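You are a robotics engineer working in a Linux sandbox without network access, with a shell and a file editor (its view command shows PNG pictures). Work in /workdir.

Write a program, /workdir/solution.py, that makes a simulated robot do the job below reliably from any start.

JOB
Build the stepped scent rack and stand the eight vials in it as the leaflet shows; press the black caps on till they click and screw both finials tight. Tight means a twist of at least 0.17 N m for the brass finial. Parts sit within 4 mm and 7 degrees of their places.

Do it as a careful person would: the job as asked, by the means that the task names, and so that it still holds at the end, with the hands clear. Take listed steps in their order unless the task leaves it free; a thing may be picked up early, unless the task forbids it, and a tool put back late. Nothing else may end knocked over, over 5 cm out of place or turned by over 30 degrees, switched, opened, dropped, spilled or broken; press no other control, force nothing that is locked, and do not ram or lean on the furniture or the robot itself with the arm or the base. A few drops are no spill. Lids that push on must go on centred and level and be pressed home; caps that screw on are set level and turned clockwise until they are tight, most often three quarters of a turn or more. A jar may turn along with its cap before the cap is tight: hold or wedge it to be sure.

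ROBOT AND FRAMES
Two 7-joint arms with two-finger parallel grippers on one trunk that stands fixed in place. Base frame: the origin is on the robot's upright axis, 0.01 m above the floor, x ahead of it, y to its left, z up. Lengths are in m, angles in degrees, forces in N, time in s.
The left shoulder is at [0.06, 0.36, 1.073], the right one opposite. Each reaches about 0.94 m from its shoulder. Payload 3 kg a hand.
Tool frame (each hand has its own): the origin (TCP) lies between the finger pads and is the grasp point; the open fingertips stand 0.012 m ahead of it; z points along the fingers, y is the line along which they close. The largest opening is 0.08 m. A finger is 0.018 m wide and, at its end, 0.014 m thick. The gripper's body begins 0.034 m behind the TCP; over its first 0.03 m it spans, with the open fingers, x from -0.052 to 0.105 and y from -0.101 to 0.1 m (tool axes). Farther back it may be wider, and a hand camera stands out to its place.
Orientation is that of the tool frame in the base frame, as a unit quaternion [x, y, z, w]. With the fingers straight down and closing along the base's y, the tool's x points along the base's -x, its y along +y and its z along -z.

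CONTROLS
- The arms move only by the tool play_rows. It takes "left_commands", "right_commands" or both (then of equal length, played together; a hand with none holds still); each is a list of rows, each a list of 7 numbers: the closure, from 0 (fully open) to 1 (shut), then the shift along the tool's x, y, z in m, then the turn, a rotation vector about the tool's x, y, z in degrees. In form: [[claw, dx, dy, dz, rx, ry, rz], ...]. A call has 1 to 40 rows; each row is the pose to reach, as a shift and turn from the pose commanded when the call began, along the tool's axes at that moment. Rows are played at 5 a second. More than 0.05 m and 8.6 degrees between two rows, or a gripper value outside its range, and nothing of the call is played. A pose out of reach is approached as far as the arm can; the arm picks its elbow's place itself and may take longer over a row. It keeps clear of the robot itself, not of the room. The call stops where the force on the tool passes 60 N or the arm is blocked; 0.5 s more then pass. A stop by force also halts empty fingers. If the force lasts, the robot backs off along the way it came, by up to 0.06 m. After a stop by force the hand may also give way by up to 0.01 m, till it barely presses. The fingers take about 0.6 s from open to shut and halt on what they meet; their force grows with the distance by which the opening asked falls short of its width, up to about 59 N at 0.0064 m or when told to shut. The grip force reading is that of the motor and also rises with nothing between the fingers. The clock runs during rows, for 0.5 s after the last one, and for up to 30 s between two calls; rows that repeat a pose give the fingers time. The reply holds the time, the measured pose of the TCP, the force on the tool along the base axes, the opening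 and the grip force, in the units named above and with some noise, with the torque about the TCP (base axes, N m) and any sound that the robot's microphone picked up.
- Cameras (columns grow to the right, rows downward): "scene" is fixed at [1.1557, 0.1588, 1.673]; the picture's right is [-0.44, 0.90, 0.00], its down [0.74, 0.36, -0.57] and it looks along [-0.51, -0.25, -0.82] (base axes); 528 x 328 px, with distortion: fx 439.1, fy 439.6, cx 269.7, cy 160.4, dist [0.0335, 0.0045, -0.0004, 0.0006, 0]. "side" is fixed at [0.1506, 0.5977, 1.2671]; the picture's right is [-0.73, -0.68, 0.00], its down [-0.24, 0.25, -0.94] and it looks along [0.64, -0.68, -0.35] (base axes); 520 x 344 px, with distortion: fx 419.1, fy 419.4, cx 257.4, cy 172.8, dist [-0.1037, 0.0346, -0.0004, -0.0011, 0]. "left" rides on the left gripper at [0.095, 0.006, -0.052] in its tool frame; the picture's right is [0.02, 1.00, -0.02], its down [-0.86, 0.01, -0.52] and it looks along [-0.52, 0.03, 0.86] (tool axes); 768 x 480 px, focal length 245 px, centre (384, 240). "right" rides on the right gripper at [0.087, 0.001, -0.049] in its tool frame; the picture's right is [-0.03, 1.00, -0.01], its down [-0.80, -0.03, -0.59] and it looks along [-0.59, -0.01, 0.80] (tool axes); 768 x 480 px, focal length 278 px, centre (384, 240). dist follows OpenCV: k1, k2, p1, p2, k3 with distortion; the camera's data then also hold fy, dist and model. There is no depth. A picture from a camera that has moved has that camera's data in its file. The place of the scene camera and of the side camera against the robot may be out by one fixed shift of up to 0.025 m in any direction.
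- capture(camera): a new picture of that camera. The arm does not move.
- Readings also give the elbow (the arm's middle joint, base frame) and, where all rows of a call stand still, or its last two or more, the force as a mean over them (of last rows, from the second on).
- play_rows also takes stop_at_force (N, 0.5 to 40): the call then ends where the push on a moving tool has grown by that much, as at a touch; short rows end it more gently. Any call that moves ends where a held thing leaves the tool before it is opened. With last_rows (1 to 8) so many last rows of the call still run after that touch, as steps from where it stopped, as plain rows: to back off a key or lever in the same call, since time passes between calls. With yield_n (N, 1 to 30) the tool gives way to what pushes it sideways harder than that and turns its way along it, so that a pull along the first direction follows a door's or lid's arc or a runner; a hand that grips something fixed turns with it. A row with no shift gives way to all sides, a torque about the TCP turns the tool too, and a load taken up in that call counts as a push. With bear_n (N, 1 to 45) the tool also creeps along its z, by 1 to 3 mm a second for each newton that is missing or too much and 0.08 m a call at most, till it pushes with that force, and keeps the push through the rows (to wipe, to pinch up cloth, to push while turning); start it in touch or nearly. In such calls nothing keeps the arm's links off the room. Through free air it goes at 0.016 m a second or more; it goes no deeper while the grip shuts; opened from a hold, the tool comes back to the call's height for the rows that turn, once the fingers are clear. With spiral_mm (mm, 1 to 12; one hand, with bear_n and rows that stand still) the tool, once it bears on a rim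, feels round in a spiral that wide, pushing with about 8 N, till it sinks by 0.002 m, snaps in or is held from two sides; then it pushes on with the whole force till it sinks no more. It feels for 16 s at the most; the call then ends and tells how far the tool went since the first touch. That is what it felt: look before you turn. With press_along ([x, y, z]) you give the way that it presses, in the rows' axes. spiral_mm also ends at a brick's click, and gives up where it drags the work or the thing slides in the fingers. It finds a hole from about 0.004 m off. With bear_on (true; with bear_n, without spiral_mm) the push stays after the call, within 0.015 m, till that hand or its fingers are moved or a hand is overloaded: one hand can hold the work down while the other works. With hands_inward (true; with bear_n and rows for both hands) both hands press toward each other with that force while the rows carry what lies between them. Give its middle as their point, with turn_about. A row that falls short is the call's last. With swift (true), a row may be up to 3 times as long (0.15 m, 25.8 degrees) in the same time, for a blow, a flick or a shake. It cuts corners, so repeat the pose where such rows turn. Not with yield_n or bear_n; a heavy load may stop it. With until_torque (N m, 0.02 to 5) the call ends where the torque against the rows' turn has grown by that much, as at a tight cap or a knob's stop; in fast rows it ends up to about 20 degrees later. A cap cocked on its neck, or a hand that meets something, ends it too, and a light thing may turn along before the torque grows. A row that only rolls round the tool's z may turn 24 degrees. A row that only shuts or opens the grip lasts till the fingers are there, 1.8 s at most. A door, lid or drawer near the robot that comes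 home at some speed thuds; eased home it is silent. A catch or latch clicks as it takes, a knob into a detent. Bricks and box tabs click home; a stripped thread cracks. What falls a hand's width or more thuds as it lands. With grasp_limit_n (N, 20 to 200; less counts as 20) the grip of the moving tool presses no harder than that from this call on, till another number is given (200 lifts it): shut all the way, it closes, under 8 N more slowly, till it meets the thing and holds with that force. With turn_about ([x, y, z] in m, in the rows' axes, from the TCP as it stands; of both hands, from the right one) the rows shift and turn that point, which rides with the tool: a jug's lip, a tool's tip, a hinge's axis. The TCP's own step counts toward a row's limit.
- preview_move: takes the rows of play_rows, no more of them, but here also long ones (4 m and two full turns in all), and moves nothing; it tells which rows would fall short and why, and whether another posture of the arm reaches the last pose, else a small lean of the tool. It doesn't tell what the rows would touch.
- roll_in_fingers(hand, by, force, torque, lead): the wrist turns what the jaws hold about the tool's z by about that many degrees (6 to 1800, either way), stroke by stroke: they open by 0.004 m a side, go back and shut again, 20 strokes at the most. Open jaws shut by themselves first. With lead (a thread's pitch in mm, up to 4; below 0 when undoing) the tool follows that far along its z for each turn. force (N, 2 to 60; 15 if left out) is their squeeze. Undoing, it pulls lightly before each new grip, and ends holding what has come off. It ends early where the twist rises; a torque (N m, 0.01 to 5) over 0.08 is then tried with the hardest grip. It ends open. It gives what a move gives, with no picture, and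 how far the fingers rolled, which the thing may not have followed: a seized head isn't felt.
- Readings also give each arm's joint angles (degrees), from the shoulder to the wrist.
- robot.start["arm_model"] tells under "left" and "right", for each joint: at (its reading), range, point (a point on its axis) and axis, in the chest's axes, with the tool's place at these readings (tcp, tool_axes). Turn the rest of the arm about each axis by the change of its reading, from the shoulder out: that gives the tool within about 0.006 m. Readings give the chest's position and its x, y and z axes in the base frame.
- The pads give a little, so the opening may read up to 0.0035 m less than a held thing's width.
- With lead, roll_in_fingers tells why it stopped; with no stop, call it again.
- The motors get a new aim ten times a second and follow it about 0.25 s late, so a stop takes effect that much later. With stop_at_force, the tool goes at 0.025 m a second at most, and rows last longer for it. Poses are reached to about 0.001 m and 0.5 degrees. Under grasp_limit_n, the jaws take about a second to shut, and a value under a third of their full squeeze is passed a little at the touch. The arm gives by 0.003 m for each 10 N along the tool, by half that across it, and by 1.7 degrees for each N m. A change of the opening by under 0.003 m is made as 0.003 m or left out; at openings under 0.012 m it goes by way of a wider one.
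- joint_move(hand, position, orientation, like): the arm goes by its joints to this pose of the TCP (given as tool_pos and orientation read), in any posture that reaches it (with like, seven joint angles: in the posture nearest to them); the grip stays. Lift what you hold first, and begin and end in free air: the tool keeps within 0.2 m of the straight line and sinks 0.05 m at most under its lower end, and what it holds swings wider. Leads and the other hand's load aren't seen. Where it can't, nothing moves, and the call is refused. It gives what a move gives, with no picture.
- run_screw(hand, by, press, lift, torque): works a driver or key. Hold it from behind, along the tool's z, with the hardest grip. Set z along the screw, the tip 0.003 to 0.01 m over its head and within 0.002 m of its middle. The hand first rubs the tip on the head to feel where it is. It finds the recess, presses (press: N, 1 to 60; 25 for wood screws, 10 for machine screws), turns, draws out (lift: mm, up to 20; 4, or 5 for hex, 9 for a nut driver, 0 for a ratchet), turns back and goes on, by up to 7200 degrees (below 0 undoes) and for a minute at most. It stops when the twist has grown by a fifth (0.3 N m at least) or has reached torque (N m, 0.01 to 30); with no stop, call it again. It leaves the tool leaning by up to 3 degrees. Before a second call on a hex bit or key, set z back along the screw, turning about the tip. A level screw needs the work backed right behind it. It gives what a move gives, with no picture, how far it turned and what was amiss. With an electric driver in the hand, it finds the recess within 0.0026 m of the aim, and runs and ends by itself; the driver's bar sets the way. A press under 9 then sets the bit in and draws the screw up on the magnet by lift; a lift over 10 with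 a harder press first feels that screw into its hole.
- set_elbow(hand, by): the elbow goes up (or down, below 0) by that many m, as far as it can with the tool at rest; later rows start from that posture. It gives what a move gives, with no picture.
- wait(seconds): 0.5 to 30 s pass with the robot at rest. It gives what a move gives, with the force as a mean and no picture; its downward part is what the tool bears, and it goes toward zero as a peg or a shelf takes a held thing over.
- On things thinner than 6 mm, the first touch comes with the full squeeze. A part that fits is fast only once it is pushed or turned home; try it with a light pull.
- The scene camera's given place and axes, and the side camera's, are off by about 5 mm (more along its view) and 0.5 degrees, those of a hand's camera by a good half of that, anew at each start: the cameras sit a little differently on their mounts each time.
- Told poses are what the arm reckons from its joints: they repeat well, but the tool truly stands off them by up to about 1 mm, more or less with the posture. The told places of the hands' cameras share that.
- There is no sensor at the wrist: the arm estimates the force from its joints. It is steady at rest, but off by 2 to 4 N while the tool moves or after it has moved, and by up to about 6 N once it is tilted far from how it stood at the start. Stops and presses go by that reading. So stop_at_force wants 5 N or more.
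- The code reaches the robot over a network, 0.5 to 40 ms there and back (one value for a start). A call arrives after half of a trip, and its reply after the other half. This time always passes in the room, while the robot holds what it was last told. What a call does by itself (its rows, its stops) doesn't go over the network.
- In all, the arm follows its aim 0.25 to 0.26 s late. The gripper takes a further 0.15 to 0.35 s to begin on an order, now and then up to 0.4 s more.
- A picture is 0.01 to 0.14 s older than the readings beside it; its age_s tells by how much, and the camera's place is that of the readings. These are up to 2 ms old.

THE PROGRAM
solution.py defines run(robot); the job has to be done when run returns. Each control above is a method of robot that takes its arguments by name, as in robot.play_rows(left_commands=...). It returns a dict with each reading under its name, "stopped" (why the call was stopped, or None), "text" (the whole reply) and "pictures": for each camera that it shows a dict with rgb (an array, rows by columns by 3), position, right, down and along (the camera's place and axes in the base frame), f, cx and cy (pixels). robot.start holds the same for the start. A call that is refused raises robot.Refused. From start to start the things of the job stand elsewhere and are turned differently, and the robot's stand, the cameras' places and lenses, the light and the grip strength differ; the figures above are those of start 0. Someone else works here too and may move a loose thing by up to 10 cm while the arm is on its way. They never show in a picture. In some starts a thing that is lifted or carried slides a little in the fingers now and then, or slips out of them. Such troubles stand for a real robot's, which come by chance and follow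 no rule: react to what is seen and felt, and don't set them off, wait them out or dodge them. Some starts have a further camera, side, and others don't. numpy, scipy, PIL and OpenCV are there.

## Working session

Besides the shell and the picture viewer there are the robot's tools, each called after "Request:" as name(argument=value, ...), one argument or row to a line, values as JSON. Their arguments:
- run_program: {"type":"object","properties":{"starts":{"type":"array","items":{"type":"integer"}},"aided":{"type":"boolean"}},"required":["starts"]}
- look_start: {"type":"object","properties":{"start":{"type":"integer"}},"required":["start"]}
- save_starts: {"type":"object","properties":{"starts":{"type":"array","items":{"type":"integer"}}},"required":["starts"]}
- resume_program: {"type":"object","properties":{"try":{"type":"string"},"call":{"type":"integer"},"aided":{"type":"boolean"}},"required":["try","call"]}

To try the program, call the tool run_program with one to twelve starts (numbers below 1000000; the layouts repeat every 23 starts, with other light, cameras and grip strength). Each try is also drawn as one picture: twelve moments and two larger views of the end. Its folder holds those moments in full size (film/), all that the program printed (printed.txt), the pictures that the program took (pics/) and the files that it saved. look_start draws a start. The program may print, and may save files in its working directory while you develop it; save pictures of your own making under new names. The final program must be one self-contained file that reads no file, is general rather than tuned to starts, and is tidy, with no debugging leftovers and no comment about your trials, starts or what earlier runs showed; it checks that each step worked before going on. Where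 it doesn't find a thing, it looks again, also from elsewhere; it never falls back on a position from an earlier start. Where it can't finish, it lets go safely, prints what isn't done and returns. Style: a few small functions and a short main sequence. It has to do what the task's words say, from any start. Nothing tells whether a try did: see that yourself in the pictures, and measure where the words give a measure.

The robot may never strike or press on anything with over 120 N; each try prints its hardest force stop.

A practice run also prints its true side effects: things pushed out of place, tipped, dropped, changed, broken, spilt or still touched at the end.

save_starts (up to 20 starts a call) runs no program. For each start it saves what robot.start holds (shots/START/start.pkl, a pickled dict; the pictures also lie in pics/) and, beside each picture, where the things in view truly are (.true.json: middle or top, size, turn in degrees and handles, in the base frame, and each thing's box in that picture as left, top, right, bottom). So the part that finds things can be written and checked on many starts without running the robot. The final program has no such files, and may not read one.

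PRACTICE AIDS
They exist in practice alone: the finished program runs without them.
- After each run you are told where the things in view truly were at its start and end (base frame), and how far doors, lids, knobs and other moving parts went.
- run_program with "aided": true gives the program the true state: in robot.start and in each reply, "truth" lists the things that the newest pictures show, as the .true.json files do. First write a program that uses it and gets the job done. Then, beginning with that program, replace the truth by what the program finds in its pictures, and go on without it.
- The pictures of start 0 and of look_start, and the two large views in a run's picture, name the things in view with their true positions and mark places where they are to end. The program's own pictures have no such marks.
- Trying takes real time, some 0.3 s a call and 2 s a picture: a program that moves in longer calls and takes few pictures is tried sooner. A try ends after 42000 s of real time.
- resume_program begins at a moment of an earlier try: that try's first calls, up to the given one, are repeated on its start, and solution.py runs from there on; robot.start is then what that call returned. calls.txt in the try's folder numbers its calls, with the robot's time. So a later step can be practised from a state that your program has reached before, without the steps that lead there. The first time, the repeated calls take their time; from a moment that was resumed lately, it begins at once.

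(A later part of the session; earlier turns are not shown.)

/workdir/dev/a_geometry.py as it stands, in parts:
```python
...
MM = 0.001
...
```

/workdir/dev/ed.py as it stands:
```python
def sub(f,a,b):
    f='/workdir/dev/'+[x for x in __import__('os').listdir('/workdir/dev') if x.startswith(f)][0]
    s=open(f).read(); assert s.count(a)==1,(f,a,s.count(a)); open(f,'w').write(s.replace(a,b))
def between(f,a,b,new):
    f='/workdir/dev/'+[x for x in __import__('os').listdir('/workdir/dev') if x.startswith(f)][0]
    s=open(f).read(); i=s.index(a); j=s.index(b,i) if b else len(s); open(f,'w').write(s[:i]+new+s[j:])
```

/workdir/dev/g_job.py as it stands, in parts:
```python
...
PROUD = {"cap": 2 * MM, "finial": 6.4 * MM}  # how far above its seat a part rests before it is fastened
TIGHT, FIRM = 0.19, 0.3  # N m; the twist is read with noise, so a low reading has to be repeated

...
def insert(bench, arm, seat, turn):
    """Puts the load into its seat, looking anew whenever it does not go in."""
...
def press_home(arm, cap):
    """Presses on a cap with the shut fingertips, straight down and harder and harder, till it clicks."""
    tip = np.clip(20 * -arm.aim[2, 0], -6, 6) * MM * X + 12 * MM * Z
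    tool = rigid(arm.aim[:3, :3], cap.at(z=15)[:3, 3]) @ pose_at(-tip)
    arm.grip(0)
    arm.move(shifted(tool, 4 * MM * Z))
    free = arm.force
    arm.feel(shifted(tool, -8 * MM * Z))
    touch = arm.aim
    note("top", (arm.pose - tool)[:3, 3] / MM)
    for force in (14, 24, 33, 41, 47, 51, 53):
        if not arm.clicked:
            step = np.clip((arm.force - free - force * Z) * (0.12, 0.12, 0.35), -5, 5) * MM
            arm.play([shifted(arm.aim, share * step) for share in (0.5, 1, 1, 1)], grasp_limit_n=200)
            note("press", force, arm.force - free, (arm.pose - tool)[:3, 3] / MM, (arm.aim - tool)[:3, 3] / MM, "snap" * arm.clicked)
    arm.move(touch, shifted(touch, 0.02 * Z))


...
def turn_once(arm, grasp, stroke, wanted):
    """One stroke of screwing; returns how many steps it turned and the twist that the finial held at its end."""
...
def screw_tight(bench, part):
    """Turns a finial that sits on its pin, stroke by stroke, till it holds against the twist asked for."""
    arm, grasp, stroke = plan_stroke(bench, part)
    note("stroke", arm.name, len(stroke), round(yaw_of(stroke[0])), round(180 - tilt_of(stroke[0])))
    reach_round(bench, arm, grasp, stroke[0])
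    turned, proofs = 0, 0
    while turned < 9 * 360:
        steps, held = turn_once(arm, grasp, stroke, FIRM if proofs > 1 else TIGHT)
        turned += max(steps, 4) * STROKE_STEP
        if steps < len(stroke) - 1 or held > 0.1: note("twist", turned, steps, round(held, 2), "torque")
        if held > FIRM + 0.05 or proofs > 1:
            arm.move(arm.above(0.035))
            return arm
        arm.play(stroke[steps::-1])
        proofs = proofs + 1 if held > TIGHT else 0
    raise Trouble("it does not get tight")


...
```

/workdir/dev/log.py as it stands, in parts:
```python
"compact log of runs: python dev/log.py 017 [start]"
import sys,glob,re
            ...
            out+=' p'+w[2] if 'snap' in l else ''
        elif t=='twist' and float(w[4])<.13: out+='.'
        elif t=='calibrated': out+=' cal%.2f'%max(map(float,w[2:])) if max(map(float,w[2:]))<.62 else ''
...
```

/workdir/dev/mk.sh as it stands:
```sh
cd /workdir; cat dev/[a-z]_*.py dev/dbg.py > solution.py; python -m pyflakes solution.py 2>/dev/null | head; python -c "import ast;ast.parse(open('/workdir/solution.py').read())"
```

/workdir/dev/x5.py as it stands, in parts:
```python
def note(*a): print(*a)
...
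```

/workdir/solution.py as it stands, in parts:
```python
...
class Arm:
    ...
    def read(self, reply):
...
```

```bash
cd /workdir && cp solution.py tmp/sol_025.py && python - <<'E'
import re
s=open('dev/log.py').read()
s=s.replace("        elif t=='twist' and","        elif t=='top': pass\n        elif t=='twist' and",1)
open('dev/log.py','w').write(s)
E
python dev/log.py 025 | cut -c1-5000
```

```text
### 025_start0 found(maple three well rail 0.78 [664.6 -410.1 822.2] yaw 6.9 tilt 15) lf0.42|S39/14 left RELAY 14[w10/20 -174/0>6/0] placed(0.76 d[1.8 0.2 -0.2] r[-0.1 0.2 0.6])|S79/22 left 8[w10/20 -174/12>6/12]|R102/27|R123/32|C141/37 p41|C163/40 p41|C188/43 p41|C213/46 p41|R235/49|F253/54 stroke@271/59(right 19 81 25). tw(2542.5 18 0.16) tw(2572.5 1 0.49)|F363/61 stroke@384/66(left 17 37 40) tw(2557.5 5 0.55)|V|V|V left RELAY 9[w23/33 -15/0>-24/0]|V|V|V left 7[w12/22 -15/18>-24/18]|V|V DONE@653/111()

### 025_start16 found(maple three well rail 0.63 [713. -351.1 833.3] yaw 15.4 tilt 13) found(oak side 0.61 [822.6 96.3 878.2] yaw -179.9 tilt 0) found(brass finial 0.56 [691.6 -118.8 838.3] yaw -55.0 tilt 0) found(brass finial 0.55 [709.9 -192.6 838.4] yaw -8.2 tilt 0) lf0.56|S39/14 left RELAY 14[w10/20 0/0>-175/0] set(0.64 d[0.7 0.5 -1.2] r[-0.1 0.4 0.3]) held(0.54 d[0. 0.1 1.9] r[0.2 -0.1 -0.]) slid@71/20(0.66 d[0.5 0.1 3.7] r[0.1 -3. 0.2])|S79/22 left RELAY 14[w10/20 5/0>-175/0]|R116/30 h1:8.3 h2:8.2 h3:8.2 h4:8.1 h5:8.2 h6:8.1 h7:7.8 h8:7.6 h9:7.8 h10:7.6 held(0.17 d[0.1 -0.1 -1.1] r[0.2 0. 0.1]) slid@154/34(0.77 d[0.8 -0. 4.2] r[-0.2 0. 0.1])|R162/36|C184/43 p53|C209/46 p51|C236/49 TROUBLE@264/52(black cap: it does not click) TROUBLE@318/65(black cap: it does not click) p51|C372/78 p53|R400/81 right 11[w30/40 0/32>5/32] mouth(0.47 d[0.1 -0.3 -0.1] r[0. 0. 0.])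 mouth(0.49 d[1.4 0.7 -1.] r[0. 0. -0.])|F421/86 right 7[w24/34 20/25>20/25] held(0.31 d[0.1 -0.6 2.4] r[0. 0. -0.]) slid@431/89(0.78 d[-0.7 -0.3 4.6] r[-0.4 0.5 -0.]) h1:9.9 stroke@441/91(right 14 65 40) tw(67.5 9 0.19).... tw(705.0 8 0.14)............ tw(2572.5 4 0.19) tw(2602.5 1 0.23) tw(2640.0 5 0.18) tw(2670.0 4 0.49)|F663/93 left 7[w24/34 -38/25>-25/25] stroke@684/98(left 14 28 40)...... tw(2617.5 8 0.16) tw(2707.5 12 0.16) tw(2737.5 3 0.26) tw(2790.0 7 0.19) tw(2850.0 8 0.23) tw(2880.0 3 0.19). tw(3037.5 3 0.2) tw(3232.5 13 0.21) tw(3330.0 13 0.18) TROUBLE@897/98(brass finial: it does not get tight) stroke@923/108(left 11 20 32) tw(75.0 10 0.14) tw(135.0 8 0.13) tw(187.5 7 0.26) tw(217.5 3 0.18) tw(277.5 8 0.14) tw(307.5 3 0.31) tw(412.5 4 0.27). tw(652.5 8 0.19) tw(705.0 7 0.19) tw(810.0 4 0.28) tw(885.0 10 0.14) tw(922.5 5 0.16) tw(960.0 5 0.28) tw(997.5 5 0.17) tw(1027.5 4 0.24) tw(1057.5 1 0.14) tw(1095.0 5 0.26) tw(1170.0 10 0.22) tw(1245.0 10 0.18)|V right 8[w23/33 30/25>19/25]|V left 13[w12/21 -15/32>-26/32]|V left RELAY 11[w23/33 -15/0>-25/0] OFF@1133/123([1.9 3.7 0.6] [0. -0.1 -0.1]) set(0.67 d[-0.5 0.9 -0.6] r[0.1 0.3 0.])|V left 8[w23/33 -45/25>-11/25]|V|V left 8[w23/33 -15/25>4/25]|V|V OFF@1234/150([-3.3 3.5 -25.6] [0.7 -0.2 2.4] stopped in row 4 (left hand): the held thing left the tool; the commanded pose is now the measured) LOST@1234/150(0.0085 [36.6 -75.9 0.3] stopped in row 4 (left hand): the held thing left the tool; the commanded pose is now the measured one) TROUBLE@1234/150(red vial: it slipped out of the fingers) found(red vial 0.61 [676.4 152.1 836.4] yaw -125.9 tilt 90) left RELAY 24[w23/33 -126/42>-10/48] set(0.64 d[0.1 -1.3 0.2] r[1.8 -2.7 0.]) PARKED@1297/168(left [-62. -35. 36. 134. 21. 76. -36.]) DONE@1298/168()

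### 025_start4 lf0.48|S39/14|S59/19 right RELAY 11[w10/19 -174/0>6/0]|R93/27|R111/32|C129/37 p24|C149/40 p33|C170/43 p33|C191/46 p33|R212/49|F230/54 stroke@248/59(right 23 88 6).. tw(2595.0 3 0.29) tw(2625.0 1 0.49)|F338/61 placed(0.80 d[-0.3 0.1 7.] r[0. 0. 14.9]) stroke@356/66(right 19 89 25) tw(2595.0 4 0.37)|V left RELAY 9[w23/32 -15/0>-24/0]|V|V|V right 8[w23/32 30/25>-9/25]|V|V|V|V DONE@610/111()

### 025_start9 found(maple three well rail 0.77 [587.3 -538.5 844.7] yaw 11.1 tilt 17) found(red vial 0.62 [822.1 -44.4 838.2] yaw 0.6 tilt 87) found(brass finial 0.55 [560. -407. 838.4] yaw 179.2 tilt 88) PARKED@36/13(left [-56. -33. 32. 135. 17. 75. -32.]) lf0.58|S39/14 right 8[w60/69 -85/0>90/0]|S58/19|R77/24|R95/29|C113/34 p47|C136/37 p41|C158/40 p33|C179/43 p51|R203/46|F221/51 stroke@239/56(right 26 143 0). tw(2332.5 17 0.34) tw(2362.5 1 0.34) tw(2407.5 6 0.48)|F321/58 right RELAY 34[w24/33 -5/2>0/0] set(0.65 d[0.7 -0.1 -0.] r[2.3 0.6 -0.]) sought@325/60(0.67 d[0.6 -0.1 0.] r[2. -0.5 59.]) right RELAY 21[w24/33 0/42>15/48] stroke@367/69(right 26 151 0)... tw(2325.0 7 0.33) tw(2355.0 1 0.16) tw(2385.0 3 0.37)|V|V|V|V|V|V|V|V left RELAY 47[w23/28 -0/27>-180/20] set(0.57 d[2.4 0.6 -0.3] r[0.5 3. -0.]) sought@591/108(0.58 d[2.8 0.5 -0.4] r[-0.2 4. -20.5]) right RELAY 22[w23/32 1/42>15/48] PARKED@605/109(left [-61. -35. 36. 135. 20. 75. -35.]) set(0.76 d[0.1 3.4 -0.6] r[0.1 0.2 0.]) PARKED@640/117(right [-131. 48. 130. 133. -36. 84. 15.]) DONE@641/117()
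```

View /workdir/runs/025_start16/film.png

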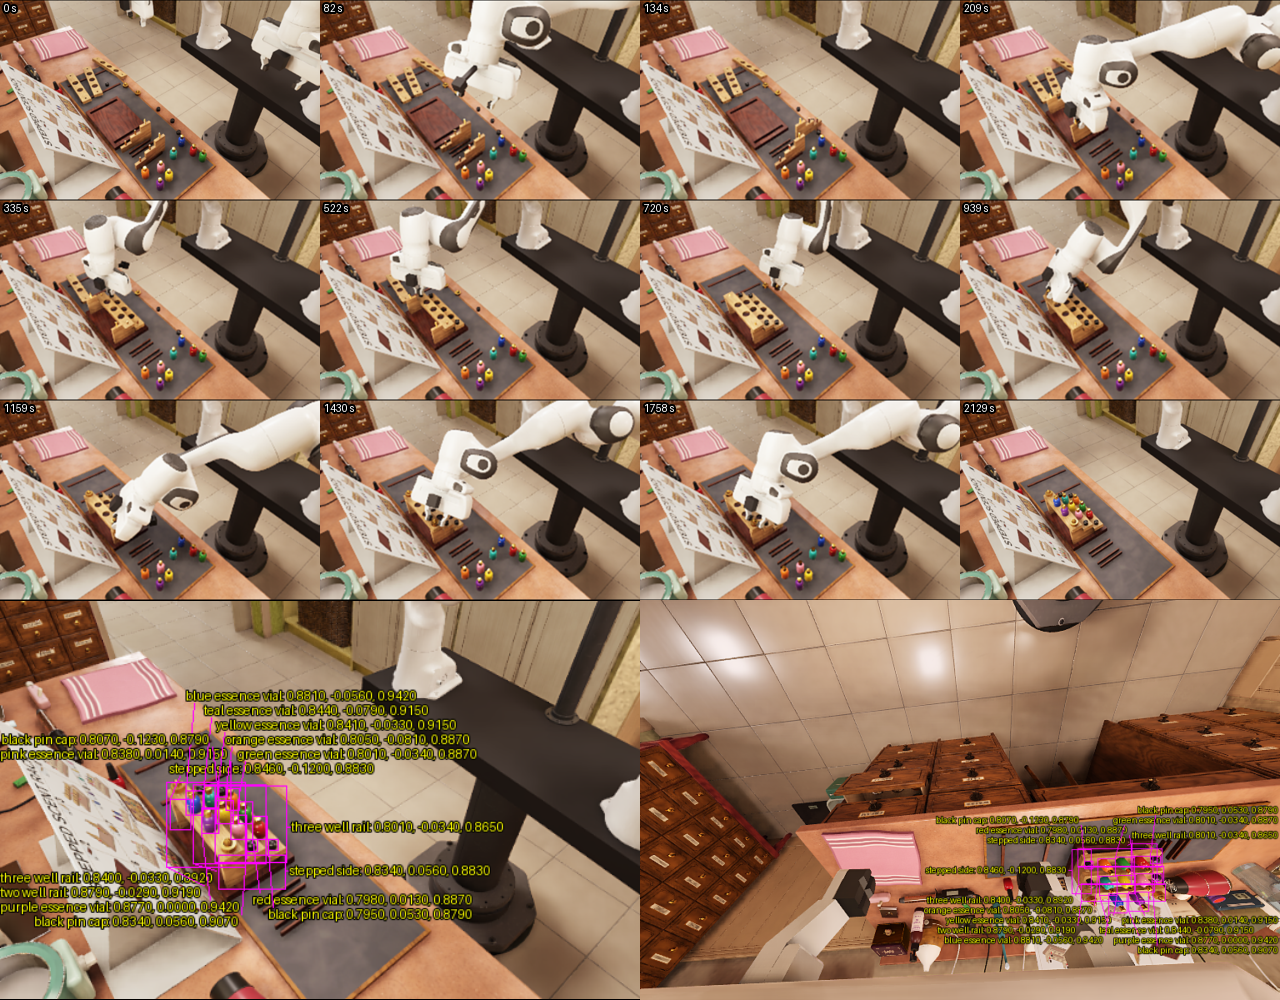

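```bash
cd /workdir && grep -E " (top|press) " runs/025_start16/printed.txt | cut -c1-120 | head -60; grep -E " (top|press) " runs/025_start9/printed.txt | cut -c1-120 | tail -8; ls runs/025_start16 | head -20; tail -5 runs/025_start16/calls.txt
```

```text
201/46 top [0.3 0.2 0.2]
202/46 press 14 [-3.1  1.4  7.6] [ 0.6  0.4 -0. ] [-0.2  0.3 -4.1] 
203/46 press 24 [-3.6  0.9 14.1] [ 0.7  0.6 -0.1] [-0.6  0.4 -9.1] 
204/46 press 33 [-6.4  0.5 21.3] [ 1.2  1.1 -0.3] [ -1.    0.5 -14.1] 
205/46 press 41 [-4.6  0.8 28.4] [ 1.3  1.2 -0.4] [ -1.8   0.6 -19.1] 
206/46 press 47 [-5.6  0.3 35. ] [ 1.6  1.4 -0.6] [ -2.3   0.7 -24.1] 
207/46 press 51 [-5.8 -0.2 41. ] [ 1.7  1.6 -0.6] [ -3.    0.7 -29.1] 
208/46 press 53 [-7.4 -2.1 48. ] [ 1.5  1.4 -1.4] [ -3.7   0.7 -33.3] snap
229/49 top [ 0.2 -0.3  0.6]
230/49 press 14 [0.8 0.3 5.8] [-0.   0.1  0.3] [ 0.   0.1 -4. ] 
231/49 press 24 [-0.7  1.6 13. ] [ 0.4 -0.7  0.1] [ 0.1  0.1 -9. ] 
232/49 press 33 [-1.7  1.3 19.1] [ 0.8 -0.5  0. ] [  0.    0.3 -14. ] 
233/49 press 41 [-2.3  2.2 25. ] [ 1.1 -1.  -0.2] [ -0.2   0.5 -19. ] 
234/49 press 47 [-5.5  2.3 31.8] [ 1.  -1.1 -0.4] [ -0.4   0.7 -24. ] 
235/49 press 51 [-3.7  2.1 37.5] [ 1.2 -1.2 -1.3] [ -1.1   1.  -29. ] snap
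256/52 top [-0.1  0.3 -0.3]
257/52 press 14 [-0.7 -0.5  6.4] [ 0.2  0.6 -0.5] [ 0.   0.  -5.1] 
258/52 press 24 [-2.8  0.5 12. ] [ 0.3  0.3 -0.7] [ -0.1  -0.  -10.1] 
259/52 press 33 [-2.5 -0.1 16.7] [ 0.5  0.4 -0.7] [ -0.4   0.  -15.1] 
260/52 press 41 [-2.6 -1.1 23.3] [ 0.5  0.5 -0.9] [ -0.7   0.  -20.1] 
261/52 press 47 [-5.3 -0.8 29.7] [ 0.1  1.  -1.5] [ -1.   -0.1 -25.1] 
262/52 press 51 [-4.8 -0.9 35.1] [ 0.1  1.1 -1.8] [ -1.6  -0.2 -30.1] 
263/52 press 53 [-5.8 -0.9 41.3] [ 0.3  1.  -1.9] [ -2.2  -0.3 -35.1] 
310/65 top [0.2 0.2 0.8]
311/65 press 14 [-0.5 -0.1  5.9] [0.5 0.3 0.5] [ 0.1  0.  -4.1] 
312/65 press 24 [-2.9 -0.6 12.8] [1.  0.8 0.4] [ 0.   0.  -9.1] 
313/65 press 33 [-2.6 -0.2 19.6] [1.1 0.5 0.2] [ -0.3  -0.  -14.1] 
314/65 press 41 [-4.1 -0.4 24.9] [1.4 0.6 0.1] [ -0.7  -0.1 -19.1] 
315/65 press 47 [-6.9 -1.4 33. ] [ 0.3  0.  -1. ] [ -1.1  -0.1 -24.1] 
316/65 press 51 [-6.1 -1.7 38.1] [ 0.2  0.5 -1.1] [ -2.   -0.3 -29.1] 
317/65 press 53 [-7.  -1.4 44.2] [ 0.3  0.4 -1.2] [ -2.7  -0.5 -34.1] 
365/78 top [0.7 0.5 1.4]
366/78 press 14 [0.2 0.7 6.7] [0.8 0.4 1.1] [ 0.3  0.1 -3.6] 
367/78 press 24 [-1.1  1.2 12.3] [1.1 0.7 0.9] [ 0.3  0.2 -8.6] 
368/78 press 33 [-3.3  1.2 18.8] [1.3 1.1 0.9] [  0.2   0.3 -13.6] 
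369/78 press 41 [-3.8  0.9 25.6] [1.3 1.4 0.7] [ -0.2   0.5 -18.6] 
370/78 press 47 [-5.   0.8 30.6] [1.3 1.6 0.6] [ -0.7   0.6 -23.6] 
371/78 press 51 [-4.4  0.5 35.2] [ 0.8  2.  -0.5] [ -1.3   0.7 -28.6] snap
392/81 top [ 0.4 -0.7  1.2]
393/81 press 14 [-1.4  0.5  7.9] [ 0.1 -0.6  1.1] [ 0.   0.  -3.2] 
394/81 press 24 [-1.   1.1 12.4] [ 0.2 -0.7  0.9] [-0.2  0.1 -8.2] 
395/81 press 33 [-2.1  0.9 19.1] [ 0.5 -1.   0.8] [ -0.3   0.2 -13.2] 
396/81 press 41 [-2.5  1.2 25.4] [ 0.6 -0.8  0.5] [ -0.5   0.3 -18.2] 
397/81 press 47 [-4.3  2.  31.9] [ 0.3 -1.8  0.1] [ -0.8   0.4 -23.2] 
398/81 press 51 [-4.   1.8 38. ] [ 0.  -1.1 -0.5] [ -1.3   0.7 -28.2] 
399/81 press 53 [-3.6  1.2 43.4] [ 0.5 -1.6 -0.9] [ -1.8   0.9 -33.2] snap
178/43 press 33 [-4.4 -1.2 21.7] [ 1.2  0.6 -1. ] [ -0.5   0.  -14.1] snap
196/46 top [0.1 0.3 0.3]
197/46 press 14 [-0.1  0.   7.8] [0.6 0.7 0.1] [ 0.1  0.  -4. ] 
198/46 press 24 [-1.5 -0.2 15.6] [ 1.   0.6 -0.2] [ 0.1  0.  -9. ] 
199/46 press 33 [-3.7 -0.5 23.3] [ 1.3  1.  -0.4] [ -0.1  -0.  -14. ] 
200/46 press 41 [-6.6 -0.7 31.7] [ 1.5  1.7 -0.5] [ -0.5  -0.1 -19. ] 
201/46 press 47 [-4.6  0.  39. ] [ 1.5  1.7 -0.8] [ -1.3  -0.2 -24. ] 
202/46 press 51 [-6.8 -0.7 44. ] [ 1.3  1.6 -1.6] [ -1.9  -0.2 -28.2] snap
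calls.txt
film
film.png
p001.pkl
p002.pkl
p003.pkl
p004.pkl
p005.pkl
p006.pkl
p007.pkl
p008.pkl
p009.pkl
p010.pkl
p011.pkl
p012.pkl
p013.pkl
p014.pkl
p015.pkl
p016.pkl
p017.pkl
1294 2120.2 s play_rows
1295 2120.3 s capture
1296 2122.4 s play_rows
1297 2126.5 s play_rows
1298 2128.8 s joint_move
```

```bash
cd /workdir
python - <<'E'
import sys; sys.path.insert(0,'dev')
from ed import *
sub('g_','''    for force in (14, 24, 33, 41, 47, 51, 53):
        if not arm.clicked:
            step = np.clip((arm.force - free - force * Z) * (0.12, 0.12, 0.35), -5, 5) * MM''','''    for _ in range(12):
        if not arm.clicked:
            step = np.clip((arm.force - free - PRESS * Z) * (0.12, 0.12, 0.35), -5, 5) * MM''')
sub('g_','''note("press", force, arm.force - free''','''note("press", round((arm.force - free)[2]), arm.force - free''')
sub('g_','''TIGHT, FIRM = 0.19, 0.3  # N m; the twist is read with noise, so a low reading has to be repeated''','''PRESS = 53.0  # N, the most that a cap is pressed with
TIGHT, FIRM = 0.19, 0.3  # N m; the twist is read with noise, so low readings count only as a mean of three''')
sub('g_','''    turned, proofs = 0, 0
    while turned < 9 * 360:
        steps, held = turn_once(arm, grasp, stroke, FIRM if proofs > 1 else TIGHT)''','''    turned, twists = 0, [0, 0, 0]
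    while turned < 9 * 360:
        tight = np.mean(twists[-3:]) > TIGHT
        steps, held = turn_once(arm, grasp, stroke, FIRM if tight else TIGHT)''')
sub('g_','''        if held > FIRM + 0.05 or proofs > 1:''','''        if tight or held > FIRM + 0.05:''')
sub('g_','''        proofs = proofs + 1 if held > TIGHT else 0
''','''        twists.append(held)
''')
E
bash dev/mk.sh
```

```text
(no output)
```

Request:
run_program(
  starts=[47,53,54,56,57,59,60,61],
)

```text
start 47: the program ran to its end; ended at 989 s after 543 calls; force stops 0; side effects: none; picture: runs/026_start47/film.png
truly, at the start (base frame, m): stepped side middle [0.761, -0.104, 0.874], turned 85.0 degrees; stepped side middle [0.765, -0.053, 0.874], turned 85.0 degrees; three well rail middle [0.751, -0.495, 0.835], turned 88.0 degrees; red essence vial middle [0.652, 0.076, 0.847], turned 12.0 degrees; green essence vial middle [0.82, -0.003, 0.847], turned -91.0 degrees; orange essence vial middle [0.708, 0.024, 0.847], turned -30.0 degrees; three well rail middle [0.631, -0.488, 0.835], turned 78.0 degrees; pink essence vial middle [0.663, -0.042, 0.847], turned 162.0 degrees; yellow essence vial middle [0.752, 0.043, 0.847], turned -1.0 degrees; teal essence vial middle [0.699, 0.068, 0.847], turned -170.0 degrees; two well rail middle [0.687, -0.493, 0.835], turned 83.0 degrees; purple essence vial middle [0.769, -0.006, 0.847], turned 10.0 degrees; blue essence vial middle [0.657, 0.006, 0.847], turned -158.0 degrees; black pin cap middle [0.604, -0.079, 0.821], turned -12.0 degrees; black pin cap middle [0.6, -0.289, 0.829], turned 122.0 degrees; black pin cap middle [0.635, -0.232, 0.829], turned 85.0 degrees
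truly, at the end (base frame, m): stepped side middle [0.759, -0.173, 0.88], turned -96.0 degrees; stepped side middle [0.742, -0.349, 0.88], turned -95.0 degrees; three well rail middle [0.712, -0.257, 0.862], turned 85.0 degrees; red essence vial middle [0.717, -0.209, 0.885], turned -25.0 degrees; green essence vial middle [0.712, -0.256, 0.885], turned -142.0 degrees; orange essence vial middle [0.707, -0.304, 0.885], turned -65.0 degrees; three well rail middle [0.751, -0.261, 0.889], turned 85.0 degrees; pink essence vial middle [0.756, -0.213, 0.912], turned 141.0 degrees; yellow essence vial middle [0.751, -0.26, 0.912], turned -17.0 degrees; teal essence vial middle [0.746, -0.308, 0.912], turned 139.0 degrees; two well rail middle [0.79, -0.265, 0.917], turned 84.0 degrees; purple essence vial middle [0.792, -0.237, 0.94], turned -10.0 degrees; blue essence vial middle [0.787, -0.292, 0.94], turned 167.0 degrees; black pin cap middle [0.759, -0.173, 0.904], turned 12.0 degrees; black pin cap middle [0.72, -0.169, 0.876], turned 102.0 degrees; black pin cap middle [0.742, -0.349, 0.904], turned 94.0 degrees
                                                                                                                                                                                                                                                                                                                                                                                                                                                                                                                                                                                                                                                                                                                                                                                                                                                                                                                                                                                                                                                                                                                                                                                                                                                                                                                 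                                                                                                                                                                                                                                                                                                                                                                                                                                                                                                                                                                                                                                                                                                                                                                                                                                                                                                                                                                                                                                                                                                                                                                                                                                                                               end

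start 53: the program ran to its end; ended at 1648 s after 835 calls; force stops 0; side effects: none; picture: runs/026_start53/film.png
truly, at the start (base frame, m): stepped side middle [0.754, 0.044, 0.875], turned 91.0 degrees; stepped side middle [0.756, 0.096, 0.875], turned 94.0 degrees; three well rail middle [0.817, -0.349, 0.837], turned 91.0 degrees; red essence vial middle [0.726, 0.168, 0.848], turned -82.0 degrees; teal essence vial middle [0.689, 0.123, 0.848], turned -56.0 degrees; purple essence vial middle [0.792, 0.214, 0.848], turned 160.0 degrees; three well rail middle [0.656, -0.356, 0.837], turned 90.0 degrees; pink essence vial middle [0.679, 0.181, 0.848], turned 103.0 degrees; orange essence vial middle [0.747, 0.125, 0.848], turned 39.0 degrees; green essence vial middle [0.651, 0.11, 0.848], turned -77.0 degrees; two well rail middle [0.734, -0.378, 0.837], turned 106.0 degrees; yellow essence vial middle [0.619, 0.144, 0.848], turned 29.0 degrees; blue essence vial middle [0.792, 0.164, 0.848], turned 151.0 degrees; black pin cap middle [0.768, 0.003, 0.83], turned 167.0 degrees; black pin cap middle [0.599, 0.059, 0.823], turned -129.0 degrees; black pin cap middle [0.654, -0.096, 0.83], turned 114.0 degrees
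truly, at the end (base frame, m): stepped side middle [0.778, -0.21, 0.88], turned -87.0 degrees; stepped side middle [0.769, -0.038, 0.88], turned -87.0 degrees; three well rail middle [0.774, -0.124, 0.889], turned 93.0 degrees; red essence vial middle [0.733, -0.08, 0.885], turned -79.0 degrees; teal essence vial middle [0.736, -0.126, 0.885], turned -61.0 degrees; purple essence vial middle [0.738, -0.172, 0.885], turned 147.0 degrees; three well rail middle [0.736, -0.126, 0.863], turned 93.0 degrees; pink essence vial middle [0.771, -0.078, 0.911], turned 46.0 degrees; orange essence vial middle [0.774, -0.124, 0.911], turned -15.0 degrees; green essence vial middle [0.777, -0.17, 0.911], turned -103.0 degrees; two well rail middle [0.812, -0.122, 0.916], turned 93.0 degrees; yellow essence vial middle [0.81, -0.095, 0.938], turned 32.0 degrees; blue essence vial middle [0.813, -0.149, 0.938], turned 150.0 degrees; black pin cap middle [0.769, -0.038, 0.904], turned -76.0 degrees; black pin cap middle [0.778, -0.21, 0.904], turned -111.0 degrees; black pin cap middle [0.73, -0.04, 0.877], turned 103.0 degrees
                                                                                                                                                                                                                                                                                                                                                                                                                                                                                                                                                                                                                                                                                                                                                                                                                                                                                                                                                                                                                                                                                                                                                                                                                                                                                                                  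                                                                                                                                                                                                                                                                                                                                                                                                                                                                                                                                                                                                                                                                                                                                                                                                                                                                                                                                                                                                                                                                                                                                                                                                                                                                              end

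start 54: the program ran to its end; ended at 1122 s after 689 calls; force stops 0; side effects: none; picture: runs/026_start54/film.png
truly, at the start (base frame, m): stepped side middle [0.818, -0.184, 0.869], turned 87.0 degrees; stepped side middle [0.821, -0.136, 0.869], turned 87.0 degrees; three well rail middle [0.83, -0.565, 0.833], turned 87.0 degrees; red essence vial middle [0.706, 0.004, 0.844], turned -69.0 degrees; purple essence vial middle [0.693, -0.091, 0.844], turned 59.0 degrees; teal essence vial middle [0.75, -0.1, 0.844], turned -135.0 degrees; three well rail middle [0.692, -0.565, 0.833], turned 102.0 degrees; orange essence vial middle [0.83, -0.035, 0.844], turned -166.0 degrees; green essence vial middle [0.763, -0.043, 0.844], turned -80.0 degrees; pink essence vial middle [0.888, -0.075, 0.844], turned 15.0 degrees; two well rail middle [0.773, -0.547, 0.833], turned 88.0 degrees; blue essence vial middle [0.876, -0.041, 0.844], turned -120.0 degrees; yellow essence vial middle [0.73, -0.061, 0.844], turned 108.0 degrees; black pin cap middle [0.649, -0.342, 0.819], turned -50.0 degrees; black pin cap middle [0.682, -0.354, 0.827], turned 104.0 degrees; black pin cap middle [0.649, -0.414, 0.819], turned 2.0 degrees
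truly, at the end (base frame, m): stepped side middle [0.818, -0.248, 0.875], turned -94.0 degrees; stepped side middle [0.807, -0.414, 0.875], turned -94.0 degrees; three well rail middle [0.813, -0.332, 0.884], turned 87.0 degrees; red essence vial middle [0.777, -0.284, 0.879], turned -103.0 degrees; purple essence vial middle [0.776, -0.329, 0.879], turned 20.0 degrees; teal essence vial middle [0.773, -0.374, 0.879], turned -154.0 degrees; three well rail middle [0.775, -0.329, 0.858], turned 87.0 degrees; orange essence vial middle [0.815, -0.287, 0.905], turned 145.0 degrees; green essence vial middle [0.812, -0.331, 0.905], turned -113.0 degrees; pink essence vial middle [0.81, -0.376, 0.905], turned -18.0 degrees; two well rail middle [0.849, -0.334, 0.91], turned 87.0 degrees; blue essence vial middle [0.85, -0.308, 0.931], turned -153.0 degrees; yellow essence vial middle [0.848, -0.36, 0.931], turned 120.0 degrees; black pin cap middle [0.807, -0.414, 0.897], turned -40.0 degrees; black pin cap middle [0.781, -0.246, 0.872], turned 85.0 degrees; black pin cap middle [0.77, -0.412, 0.872], turned 14.0 degrees
                                                                                                                                                                                                                                                                                                                                                                                                                                                                                                                                                                                                                                                                                                                                                                                                                                                                                                                                                                                                                                                                                                                                                                                                                                                                                                             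                                                                                                                                                                                                                                                                                                                                                                                                                                                                                                                                                                                                                                                                                                                                                                                                                                                                                                                                                                                                                                                                                                                                                                                                                                                                                   end

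start 56: the program ran to its end; ended at 994 s after 547 calls; force stops 0; side effects: none; picture: runs/026_start56/film.png
truly, at the start (base frame, m): stepped side middle [0.739, -0.135, 0.875], turned 87.0 degrees; stepped side middle [0.73, -0.103, 0.875], turned 88.0 degrees; three well rail middle [0.686, -0.531, 0.836], turned -85.0 degrees; red essence vial middle [0.667, -0.032, 0.848], turned -156.0 degrees; purple essence vial middle [0.79, -0.024, 0.848], turned 34.0 degrees; teal essence vial middle [0.806, 0.037, 0.848], turned 10.0 degrees; three well rail middle [0.621, -0.518, 0.836], turned 88.0 degrees; orange essence vial middle [0.711, -0.061, 0.848], turned 79.0 degrees; green essence vial middle [0.606, -0.028, 0.848], turned -87.0 degrees; pink essence vial middle [0.748, 0.007, 0.848], turned 156.0 degrees; two well rail middle [0.755, -0.535, 0.836], turned -93.0 degrees; blue essence vial middle [0.683, 0.045, 0.848], turned -50.0 degrees; yellow essence vial middle [0.623, 0.035, 0.848], turned -168.0 degrees; black pin cap middle [0.579, -0.168, 0.822], turned -68.0 degrees; black pin cap middle [0.605, -0.116, 0.83], turned 131.0 degrees; black pin cap middle [0.646, -0.219, 0.83], turned 172.0 degrees
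truly, at the end (base frame, m): stepped side middle [0.73, -0.377, 0.88], turned -93.0 degrees; stepped side middle [0.739, -0.203, 0.88], turned -93.0 degrees; three well rail middle [0.697, -0.289, 0.862], turned -93.0 degrees; red essence vial middle [0.699, -0.241, 0.885], turned -174.0 degrees; purple essence vial middle [0.697, -0.289, 0.885], turned 16.0 degrees; teal essence vial middle [0.694, -0.335, 0.885], turned -24.0 degrees; three well rail middle [0.735, -0.29, 0.89], turned 87.0 degrees; orange essence vial middle [0.737, -0.244, 0.912], turned 62.0 degrees; green essence vial middle [0.736, -0.289, 0.912], turned -106.0 degrees; pink essence vial middle [0.733, -0.337, 0.912], turned 123.0 degrees; two well rail middle [0.773, -0.293, 0.917], turned -93.0 degrees; blue essence vial middle [0.773, -0.265, 0.939], turned -68.0 degrees; yellow essence vial middle [0.771, -0.32, 0.939], turned 174.0 degrees; black pin cap middle [0.73, -0.377, 0.904], turned -56.0 degrees; black pin cap middle [0.7, -0.201, 0.877], turned 99.0 degrees; black pin cap middle [0.692, -0.375, 0.877], turned -176.0 degrees
                                                                                                                                                                                                                                                                                                                                                                                                                                                                                                                                                                                                                                                                                                                                                                                                                                                                                                                                                                                                                                                                                                                                                                                                                                                                                                                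                                                                                                                                                                                                                                                                                                                                                                                                                                                                                                                                                                                                                                                                                                                                                                                                                                                                                                                                                                                                                                                                                                                                                                                                                                                                                end

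start 57: the program ran to its end; ended at 988 s after 569 calls; force stops 0; side effects: none; picture: runs/026_start57/film.png
truly, at the start (base frame, m): stepped side middle [0.789, -0.044, 0.881], turned 93.0 degrees; stepped side middle [0.783, -0.019, 0.881], turned 91.0 degrees; three well rail middle [0.76, -0.471, 0.842], turned 93.0 degrees; red essence vial middle [0.816, 0.106, 0.854], turned -77.0 degrees; purple essence vial middle [0.637, 0.015, 0.854], turned -172.0 degrees; teal essence vial middle [0.843, 0.076, 0.854], turned 75.0 degrees; three well rail middle [0.662, -0.449, 0.838], turned 79.0 degrees; orange essence vial middle [0.756, 0.083, 0.854], turned 39.0 degrees; green essence vial middle [0.717, 0.091, 0.854], turned 66.0 degrees; pink essence vial middle [0.663, 0.128, 0.854], turned -120.0 degrees; two well rail middle [0.844, -0.449, 0.842], turned -87.0 degrees; blue essence vial middle [0.72, 0.053, 0.854], turned 31.0 degrees; yellow essence vial middle [0.78, 0.147, 0.854], turned 176.0 degrees; black pin cap middle [0.697, -0.161, 0.836], turned -30.0 degrees; black pin cap middle [0.654, -0.287, 0.836], turned 179.0 degrees; black pin cap middle [0.642, -0.063, 0.836], turned -169.0 degrees
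truly, at the end (base frame, m): stepped side middle [0.804, -0.291, 0.887], turned -88.0 degrees; stepped side middle [0.797, -0.113, 0.887], turned -88.0 degrees; three well rail middle [0.761, -0.204, 0.869], turned 92.0 degrees; red essence vial middle [0.76, -0.157, 0.892], turned -75.0 degrees; purple essence vial middle [0.762, -0.204, 0.892], turned 161.0 degrees; teal essence vial middle [0.764, -0.252, 0.892], turned 37.0 degrees; three well rail middle [0.801, -0.202, 0.897], turned 92.0 degrees; orange essence vial middle [0.798, -0.155, 0.919], turned -19.0 degrees; green essence vial middle [0.801, -0.202, 0.919], turned 39.0 degrees; pink essence vial middle [0.803, -0.25, 0.919], turned -148.0 degrees; two well rail middle [0.84, -0.2, 0.924], turned -88.0 degrees; blue essence vial middle [0.839, -0.172, 0.947], turned 3.0 degrees; yellow essence vial middle [0.842, -0.229, 0.947], turned 163.0 degrees; black pin cap middle [0.804, -0.291, 0.911], turned -13.0 degrees; black pin cap middle [0.764, -0.293, 0.883], turned -178.0 degrees; black pin cap middle [0.797, -0.113, 0.911], turned 163.0 degrees
                                                                                                                                                                                                                                                                                                                                                                                                                                                                                                                                                                                                                                                                                                                                                                                                                                                                                                                                                                                                                                                                                                                                                                                                                                                                                                               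                                                                                                                                                                                                                                                                                                                                                                                                                                                                                                                                                                                                                                                                                                                                                                                                                                                                                                                                                                                                                                                                                                                                                                                                                                                                                 end

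start 59: the program ran to its end; ended at 1124 s after 603 calls; force stops 0; side effects: none; picture: runs/026_start59/film.png
truly, at the start (base frame, m): stepped side middle [0.755, -0.157, 0.871], turned 84.0 degrees; stepped side middle [0.748, -0.128, 0.871], turned 82.0 degrees; three well rail middle [0.627, -0.533, 0.835], turned -100.0 degrees; red essence vial middle [0.795, -0.044, 0.846], turned -96.0 degrees; green essence vial middle [0.824, -0.018, 0.846], turned -28.0 degrees; blue essence vial middle [0.647, -0.033, 0.846], turned -176.0 degrees; three well rail middle [0.761, -0.537, 0.835], turned 83.0 degrees; yellow essence vial middle [0.787, 0.021, 0.846], turned -173.0 degrees; pink essence vial middle [0.671, 0.025, 0.846], turned 24.0 degrees; teal essence vial middle [0.662, -0.07, 0.846], turned -139.0 degrees; two well rail middle [0.699, -0.524, 0.835], turned -100.0 degrees; purple essence vial middle [0.759, -0.028, 0.846], turned -6.0 degrees; orange essence vial middle [0.702, -0.043, 0.846], turned 42.0 degrees; black pin cap middle [0.658, -0.113, 0.829], turned -25.0 degrees; black pin cap middle [0.563, -0.496, 0.821], turned 152.0 degrees; black pin cap middle [0.581, -0.347, 0.821], turned -174.0 degrees
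truly, at the end (base frame, m): stepped side middle [0.734, -0.387, 0.877], turned -96.0 degrees; stepped side middle [0.752, -0.221, 0.877], turned -96.0 degrees; three well rail middle [0.707, -0.301, 0.86], turned -96.0 degrees; red essence vial middle [0.795, -0.044, 0.846], turned -96.0 degrees; green essence vial middle [0.825, -0.018, 0.846], turned -28.0 degrees; blue essence vial middle [0.647, -0.033, 0.846], turned -176.0 degrees; three well rail middle [0.743, -0.304, 0.886], turned 84.0 degrees; yellow essence vial middle [0.787, 0.021, 0.846], turned -173.0 degrees; pink essence vial middle [0.671, 0.025, 0.846], turned 24.0 degrees; teal essence vial middle [0.662, -0.07, 0.846], turned -139.0 degrees; two well rail middle [0.78, -0.308, 0.911], turned -96.0 degrees; purple essence vial middle [0.759, -0.028, 0.846], turned -6.0 degrees; orange essence vial middle [0.703, -0.043, 0.846], turned 42.0 degrees; black pin cap middle [0.752, -0.221, 0.9], turned -76.0 degrees; black pin cap middle [0.698, -0.383, 0.873], turned 162.0 degrees; black pin cap middle [0.734, -0.387, 0.899], turned -158.0 degrees
                                                                                                                                                                                                                                                                                                                                                                                                                                                                                                                                                                                                                                                                                                                                                                                                                                                                                                                                                                                                                                                                                                                                                                                                                                                                                                             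                                                                                                                                                                                                                                                                                                                                                                                                                                                                                                                                                                                                                                                                                                                                                                                                                                                                                                                                                                                                                                                                                                                                                                                                                                                                                   end

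start 60: the simulator could not run this start; take another

start 61: the program ran to its end; ended at 1073 s after 613 calls; force stops 0; side effects: none; picture: runs/026_start61/film.png
truly, at the start (base frame, m): stepped side middle [0.735, -0.066, 0.886], turned 90.0 degrees; stepped side middle [0.741, 0.0, 0.886], turned 93.0 degrees; three well rail middle [0.692, -0.499, 0.849], turned 76.0 degrees; red essence vial middle [0.799, 0.075, 0.86], turned -112.0 degrees; green essence vial middle [0.773, 0.03, 0.86], turned -103.0 degrees; teal essence vial middle [0.65, 0.079, 0.86], turned 55.0 degrees; three well rail middle [0.79, -0.495, 0.849], turned -104.0 degrees; orange essence vial middle [0.612, -0.025, 0.86], turned 137.0 degrees; yellow essence vial middle [0.636, 0.027, 0.86], turned -45.0 degrees; blue essence vial middle [0.745, 0.079, 0.86], turned -146.0 degrees; two well rail middle [0.637, -0.473, 0.849], turned 81.0 degrees; pink essence vial middle [0.697, 0.075, 0.86], turned 142.0 degrees; purple essence vial middle [0.684, 0.031, 0.86], turned -31.0 degrees; black pin cap middle [0.609, -0.402, 0.842], turned 8.0 degrees; black pin cap middle [0.631, -0.051, 0.842], turned 61.0 degrees; black pin cap middle [0.651, -0.103, 0.842], turned 78.0 degrees
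truly, at the end (base frame, m): stepped side middle [0.748, -0.133, 0.892], turned -91.0 degrees; stepped side middle [0.747, -0.303, 0.892], turned -90.0 degrees; three well rail middle [0.71, -0.218, 0.874], turned 90.0 degrees; red essence vial middle [0.711, -0.172, 0.896], turned -113.0 degrees; green essence vial middle [0.711, -0.218, 0.896], turned -119.0 degrees; teal essence vial middle [0.71, -0.263, 0.896], turned 25.0 degrees; three well rail middle [0.748, -0.218, 0.901], turned -90.0 degrees; orange essence vial middle [0.748, -0.173, 0.923], turned 123.0 degrees; yellow essence vial middle [0.748, -0.218, 0.923], turned -57.0 degrees; blue essence vial middle [0.748, -0.263, 0.923], turned -162.0 degrees; two well rail middle [0.785, -0.218, 0.927], turned 90.0 degrees; pink essence vial middle [0.786, -0.191, 0.949], turned 126.0 degrees; purple essence vial middle [0.785, -0.244, 0.949], turned -47.0 degrees; black pin cap middle [0.748, -0.133, 0.915], turned 24.0 degrees; black pin cap middle [0.747, -0.303, 0.915], turned -30.0 degrees; black pin cap middle [0.71, -0.132, 0.888], turned 77.0 degrees
                                                                                                                                                                                                                                                                                                                                                                                                                                                                                                                                                                                                                                                                                                                                                                                                                                                                                                                                                                                                                                                                                                                                                                                                                                                                                                           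                                                                                                                                                                                                                                                                                                                                                                                                                                                                                                                                                                                                                                                                                                                                                                                                                                                                                                                                                                                                                                                                                                                                                                                                                                                                                     end
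```

```bash
cd /workdir && python dev/log.py 026 | sed 's/PARKED@[0-9/]*([^)]*)//g' | cut -c1-3500
```

```text
### 026_start47 lf0.36|S39/14|S59/19|R79/24|R97/29|C115/34 heard: snap|C133/37|C151/40|C169/43 p14|R189/46|F207/51 stroke@225/56(right 26 137 0).. tw(1822.5 10 0.2) tw(1875.0 7 0.19) tw(1927.5 7 0.35) tw(1957.5 3 0.32)|F309/58 stroke@327/63(right 26 152 0). tw(1815.0 17 0.27) tw(1852.5 5 0.28). tw(1927.5 6 0.25)|V|V|V|V|V|V|V|V DONE@543/105()

### 026_start53 found(brass finial 0.75 [615.9 -344.9 831.1] yaw -109.8 tilt 34) lf0.56|S39/14 h1:16.7 h2:17. h3:16.9 h4:16.8 TROUBLE@54/16(oak side: the fingers do not get round it) found(oak side 0.34 [638.6 -363.6 865.7] yaw 92.7 tilt 9) OFF@85/26([-2.7 -1.6 -1.] [-0. 0. 0.2]) h1:10. h2:10.8 h3:0.1 slid@101/29(0.85 d[4.2 -0.2 -0.8] r[0.2 0.2 -0.1])|S109/31 set(0.21 d[11.1 4.7 -1.] r[-2.7 -0. -2.2]) sought@113/33(0.84 d[145.3 162.6 -37.1] r[63.1 -4.1 -80.]) TROUBLE@113/33(oak side: no hand can get at it)  found(oak side 0.32 [629.8 -335. 872.9] yaw -87.5 tilt 3) set(0.22 d[3.1 -5.3 -5.] r[-1. 0.3 -0.1]) sought@146/45(0.60 d[338.1 -193.7 -60.1] r[-77.9 98.4 -101.7]) TROUBLE@146/45(oak side: no hand can get at it) cal0.58 found(oak side 0.72 [750.5 69.1 846.] yaw -178.9 tilt 70) right 18[w60/69 -92/45>92/25]|R195/60|R213/65|C231/70 p38|C254/73 p35|C277/76 p36|C300/79 left 29[w15/25 90/18>-148/18] TROUBLE@334/82(black cap: it does not click) p40|R387/95|F405/100 stroke@423/105(right 26 152 0) tw(2625.0 25 0.18) tw(2655.0 1 0.4)|F497/107 right RELAY 10[w24/33 -0/9>2/12] LOST@507/109(0.0 [28.6 -27.5 -1.6] stopped in row 5 (right hand): the held thing left the tool; the commanded pose is now the measured one) TROUBLE@507/109(brass finial: it slipped out of the fingers) stroke@554/124(right 19 92 25). tw(2632.5 18 0.29) tw(2662.5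 3 0.28) tw(2692.5 4 0.56)|V left RELAY 9[w23/32 -30/0>-28/0]|V|V|V|V|V left 8[w11/21 -15/25>-27/25]|V|V DONE@835/169()

### 026_start54 lf0.49|S39/14 slid@51/17(0.85 d[-1.1 -0.1 5.6] r[-0.3 -5.1 -0.1])|S59/19|R79/24|R97/29 LOST@105/31(0.0 [-0.1 0.2 0.2] stopped in row 3 (right hand): the held thing left the tool; the commanded pose is now the measured one) TROUBLE@105/31(maple three well rail: it slipped out of the fingers) held(0.87 d[0.2 -0.1 2.4] r[-0.4 -0. -0.])|C153/46|C171/49|C189/52 p16|C209/55 h1:3. p13|R231/58|F249/63 stroke@267/68(right 23 79 6).. tw(2160.0 8 0.25) tw(2190.0 1 0.26) tw(2220.0 2 0.35) tw(2265.0 6 0.29)|F363/70 stroke@381/75(right 20 79 18)............. tw(2160.0 8 0.24) tw(2190.0 1 0.27) tw(2227.5 5 0.29) tw(2272.5 6 0.25)|V|V right 9[w11/20 45/25>12/25]|V right 8[w22/26 30/25>-3/25]|V|V|V|V|V DONE@689/117()

### 026_start56 found(oak side 0.60 [739.3 -135.8 874.5] yaw 177.2 tilt 0) found(green vial 0.61 [606.6 -28. 848.4] yaw -59.0 tilt 0) found(teal vial 0.59 [806.6 36.8 847.8] yaw -28.3 tilt 0) found(black cap 0.68 [570.2 -236.1 822.1] yaw 176.0 tilt 88) found(brass finial 0.61 [544.1 -465.2 824.1] yaw 128.3 tilt 129) lf0.44|S39/14|S59/19|R79/24|R97/29|C115/34 p10|C134/37 p14|C154/40|C172/43 left RELAY 26[w16/21 -4/40>-138/48] sought@179/45(0.63 d[132.4 -241.9 6.1] r[-120.3 19.1 125.6]) heard: snap|R211/49|F229/54 stroke@247/59(right 26 140 0) tw(1845.0 21 0.52)|F296/61 right RELAY 36[w24/34 -4/19>-3/20] right RELAY 28[w24/30 -3/44>12/48] stroke@342/72(right 26 155 0) tw(1822.5 18 0.32) tw(1852.5 1 0.28) tw(1882.5 2 0.4)|V|V|V|V|V|V|V|V DONE@547/114()

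### 026_start57 found(maple three well rail 0.71 [661.5 -449.8 837.9] yaw -10.7 tilt 13) lf0.5|S39/14 right 8[w62/72 -87/6>93/6]|S58/19|R77/24|R95/29|C113/34 p29|C135/37 sought@139/39(0.75 d[1.4 0.6 -0.9] r[0. 0. 0.]) p34|C158/40 sought@162/42(0.74 d[0.2 0.3 0.2] r[0. 0. 0.]) p29|C180/43 p33|R203/46|F221/51 stroke@239/56(right 23 85 12)... tw(1822.5 8 0.28) tw(1852.5 1 0.51)|F317/58 stroke@335/63(right 19 85 25). tw(1830.0 16 0.42)|V right 9[w12/22 30/25>18/25]|V|V|V|V|V left RELAY 10[w24/34 -15/12>-27/12] set(0.58 d[2. 0.5 -1.] r[0. 0. 0.]) sought@496/92(0.59 d[2. 0.5 -1.] r[0. 0. -30.4]) slid@502/93(0.68 d[-0. -0. -1.5] r[0.1 -2.4 -0.])|V|V left 8[w24/34 -15/25>-12/25] DONE@569/108()

### 026_start59 found(oak side 0.61 [748.4 -126. 870.7] yaw 171.9 tilt 0) found(black cap 0.61 [581.4 -346.6 820.8] yaw -7.2 tilt 0) found(brass finial 0.61 [585.2 -252.2 825.3] yaw -28.6 tilt 0) found(brass finial 0.47 [542.2 -414.1 822.6] yaw 118.3 tilt 130)  lf0.61|S39/14|S59/19|R79/24|R97/29|C115/34|C133/37 p17|C153/40 p16|C173/43|R191/46|F209/51 stroke@227/56(right 26 137 0).. tw(2310.0 8 0.44)|F300/58 right RELAY 36[w23/32 -20/20>-6/20] right RELAY 26[w23/29 -6/44>-6/48] grip(0.0 23.0) TROUBLE@321/63(brass finial: the fingers do not hold it)  found(brass finial 0.59 [735.7 -494.5 828.6] yaw 173.3 tilt 129) right RELAY 48[w23/29 -1/23>-6/20]  set(0.64 d[-0.8 0.8 2.2] r[0.5 0.1 0.]) sought@355/75(0.56 d[-21.4 186.6 46.7] r[-5.6 8.2 -10.2]) right RELAY 30[w23/29 -6/44>24/48] grip(0.0 23.0) TROUBLE@372/78(brass finial: the fingers do not hold it) OFF@389/83([-0.7 0.5 4.8] [-0.2 0.3 -0.2]) found(brass finial 0.60 [695.8 -550.7 830.3] yaw -65.4 tilt 131) right RELAY 43[w23/32 -41/21>174/20]  right RELAY 34[w23/29 -5/44>-21/48] grip(0.0 23.0) TROUBLE@425/93(brass finial: the fingers do not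 hold it)  found(brass finial 0.51 [647.2 -572.4 832.8] yaw -166.0 tilt 88) right RELAY 34[w23/32 10/2>-6/0] right RELAY 34[w23/32 -6/0>-6/0] right RELAY 34[w23/32 -6/0>-6/0] right RELAY 34[w23/32 -5/0>-6/0] TROUBLE@510/115(brass finial: no hand gets it to its place) found(red vial 0.54 [795.4 -41.3 845.2] yaw -31.0 tilt 0) found(brass finial 0.48 [611.6 -508.8 828.9] yaw 30.0 tilt 22) right RELAY 9[w23/32 35/10>9/12]  set(0.32 d[-1.3 1.9 0.] r[-10.5 11.3 -0.7]) sought@544/127(0.75 d[-4.6 1.4 4.5] r[-122.5 24.2 83.6]) right RELAY 36[w23/32 -5/20>-6/20] right RELAY 36[w23/32 -6/20>-6/20] right RELAY 36[w23/32 -6/20>-6/20] right RELAY 36[w23/32 -6/20>-6/20] TROUBLE@600/139(brass finial: no hand gets it to its place)
Not done: brass finial: no hand gets it to its place. That step and those after it are left undone.

### 026_start61 found(maple three well rail 0.58 [691.2 -499.4 848.7] yaw -14.3 tilt 1) lf0.77|S39/14|S59/19|R79/24|R97/29|C115/34 p17|C135/37 p24|C156/40 p15|C176/43 sought@180/45(0.73 d[109. 271.8 44.6] r[-0.2 -178.3 4.7]) p14|R196/46|F214/51 stroke@232/56(right 26 142 0).... tw(2160.0 13 0.37)|F318/58 stroke@336/63(right 26 157 0)........ tw(2175.0 20 0.33) tw(2205.0 4 0.18) tw(2235.0 1 0.41)|V set(0.67 d[1.2 0.5 -0.7] r[0. 0. 0.])|V|V|V|V|V h1:12.5 h2:3.6|V set(0.66 d[1.9 0.5 -1.1] r[0. 0. 0.])|V DONE@613/105()
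```

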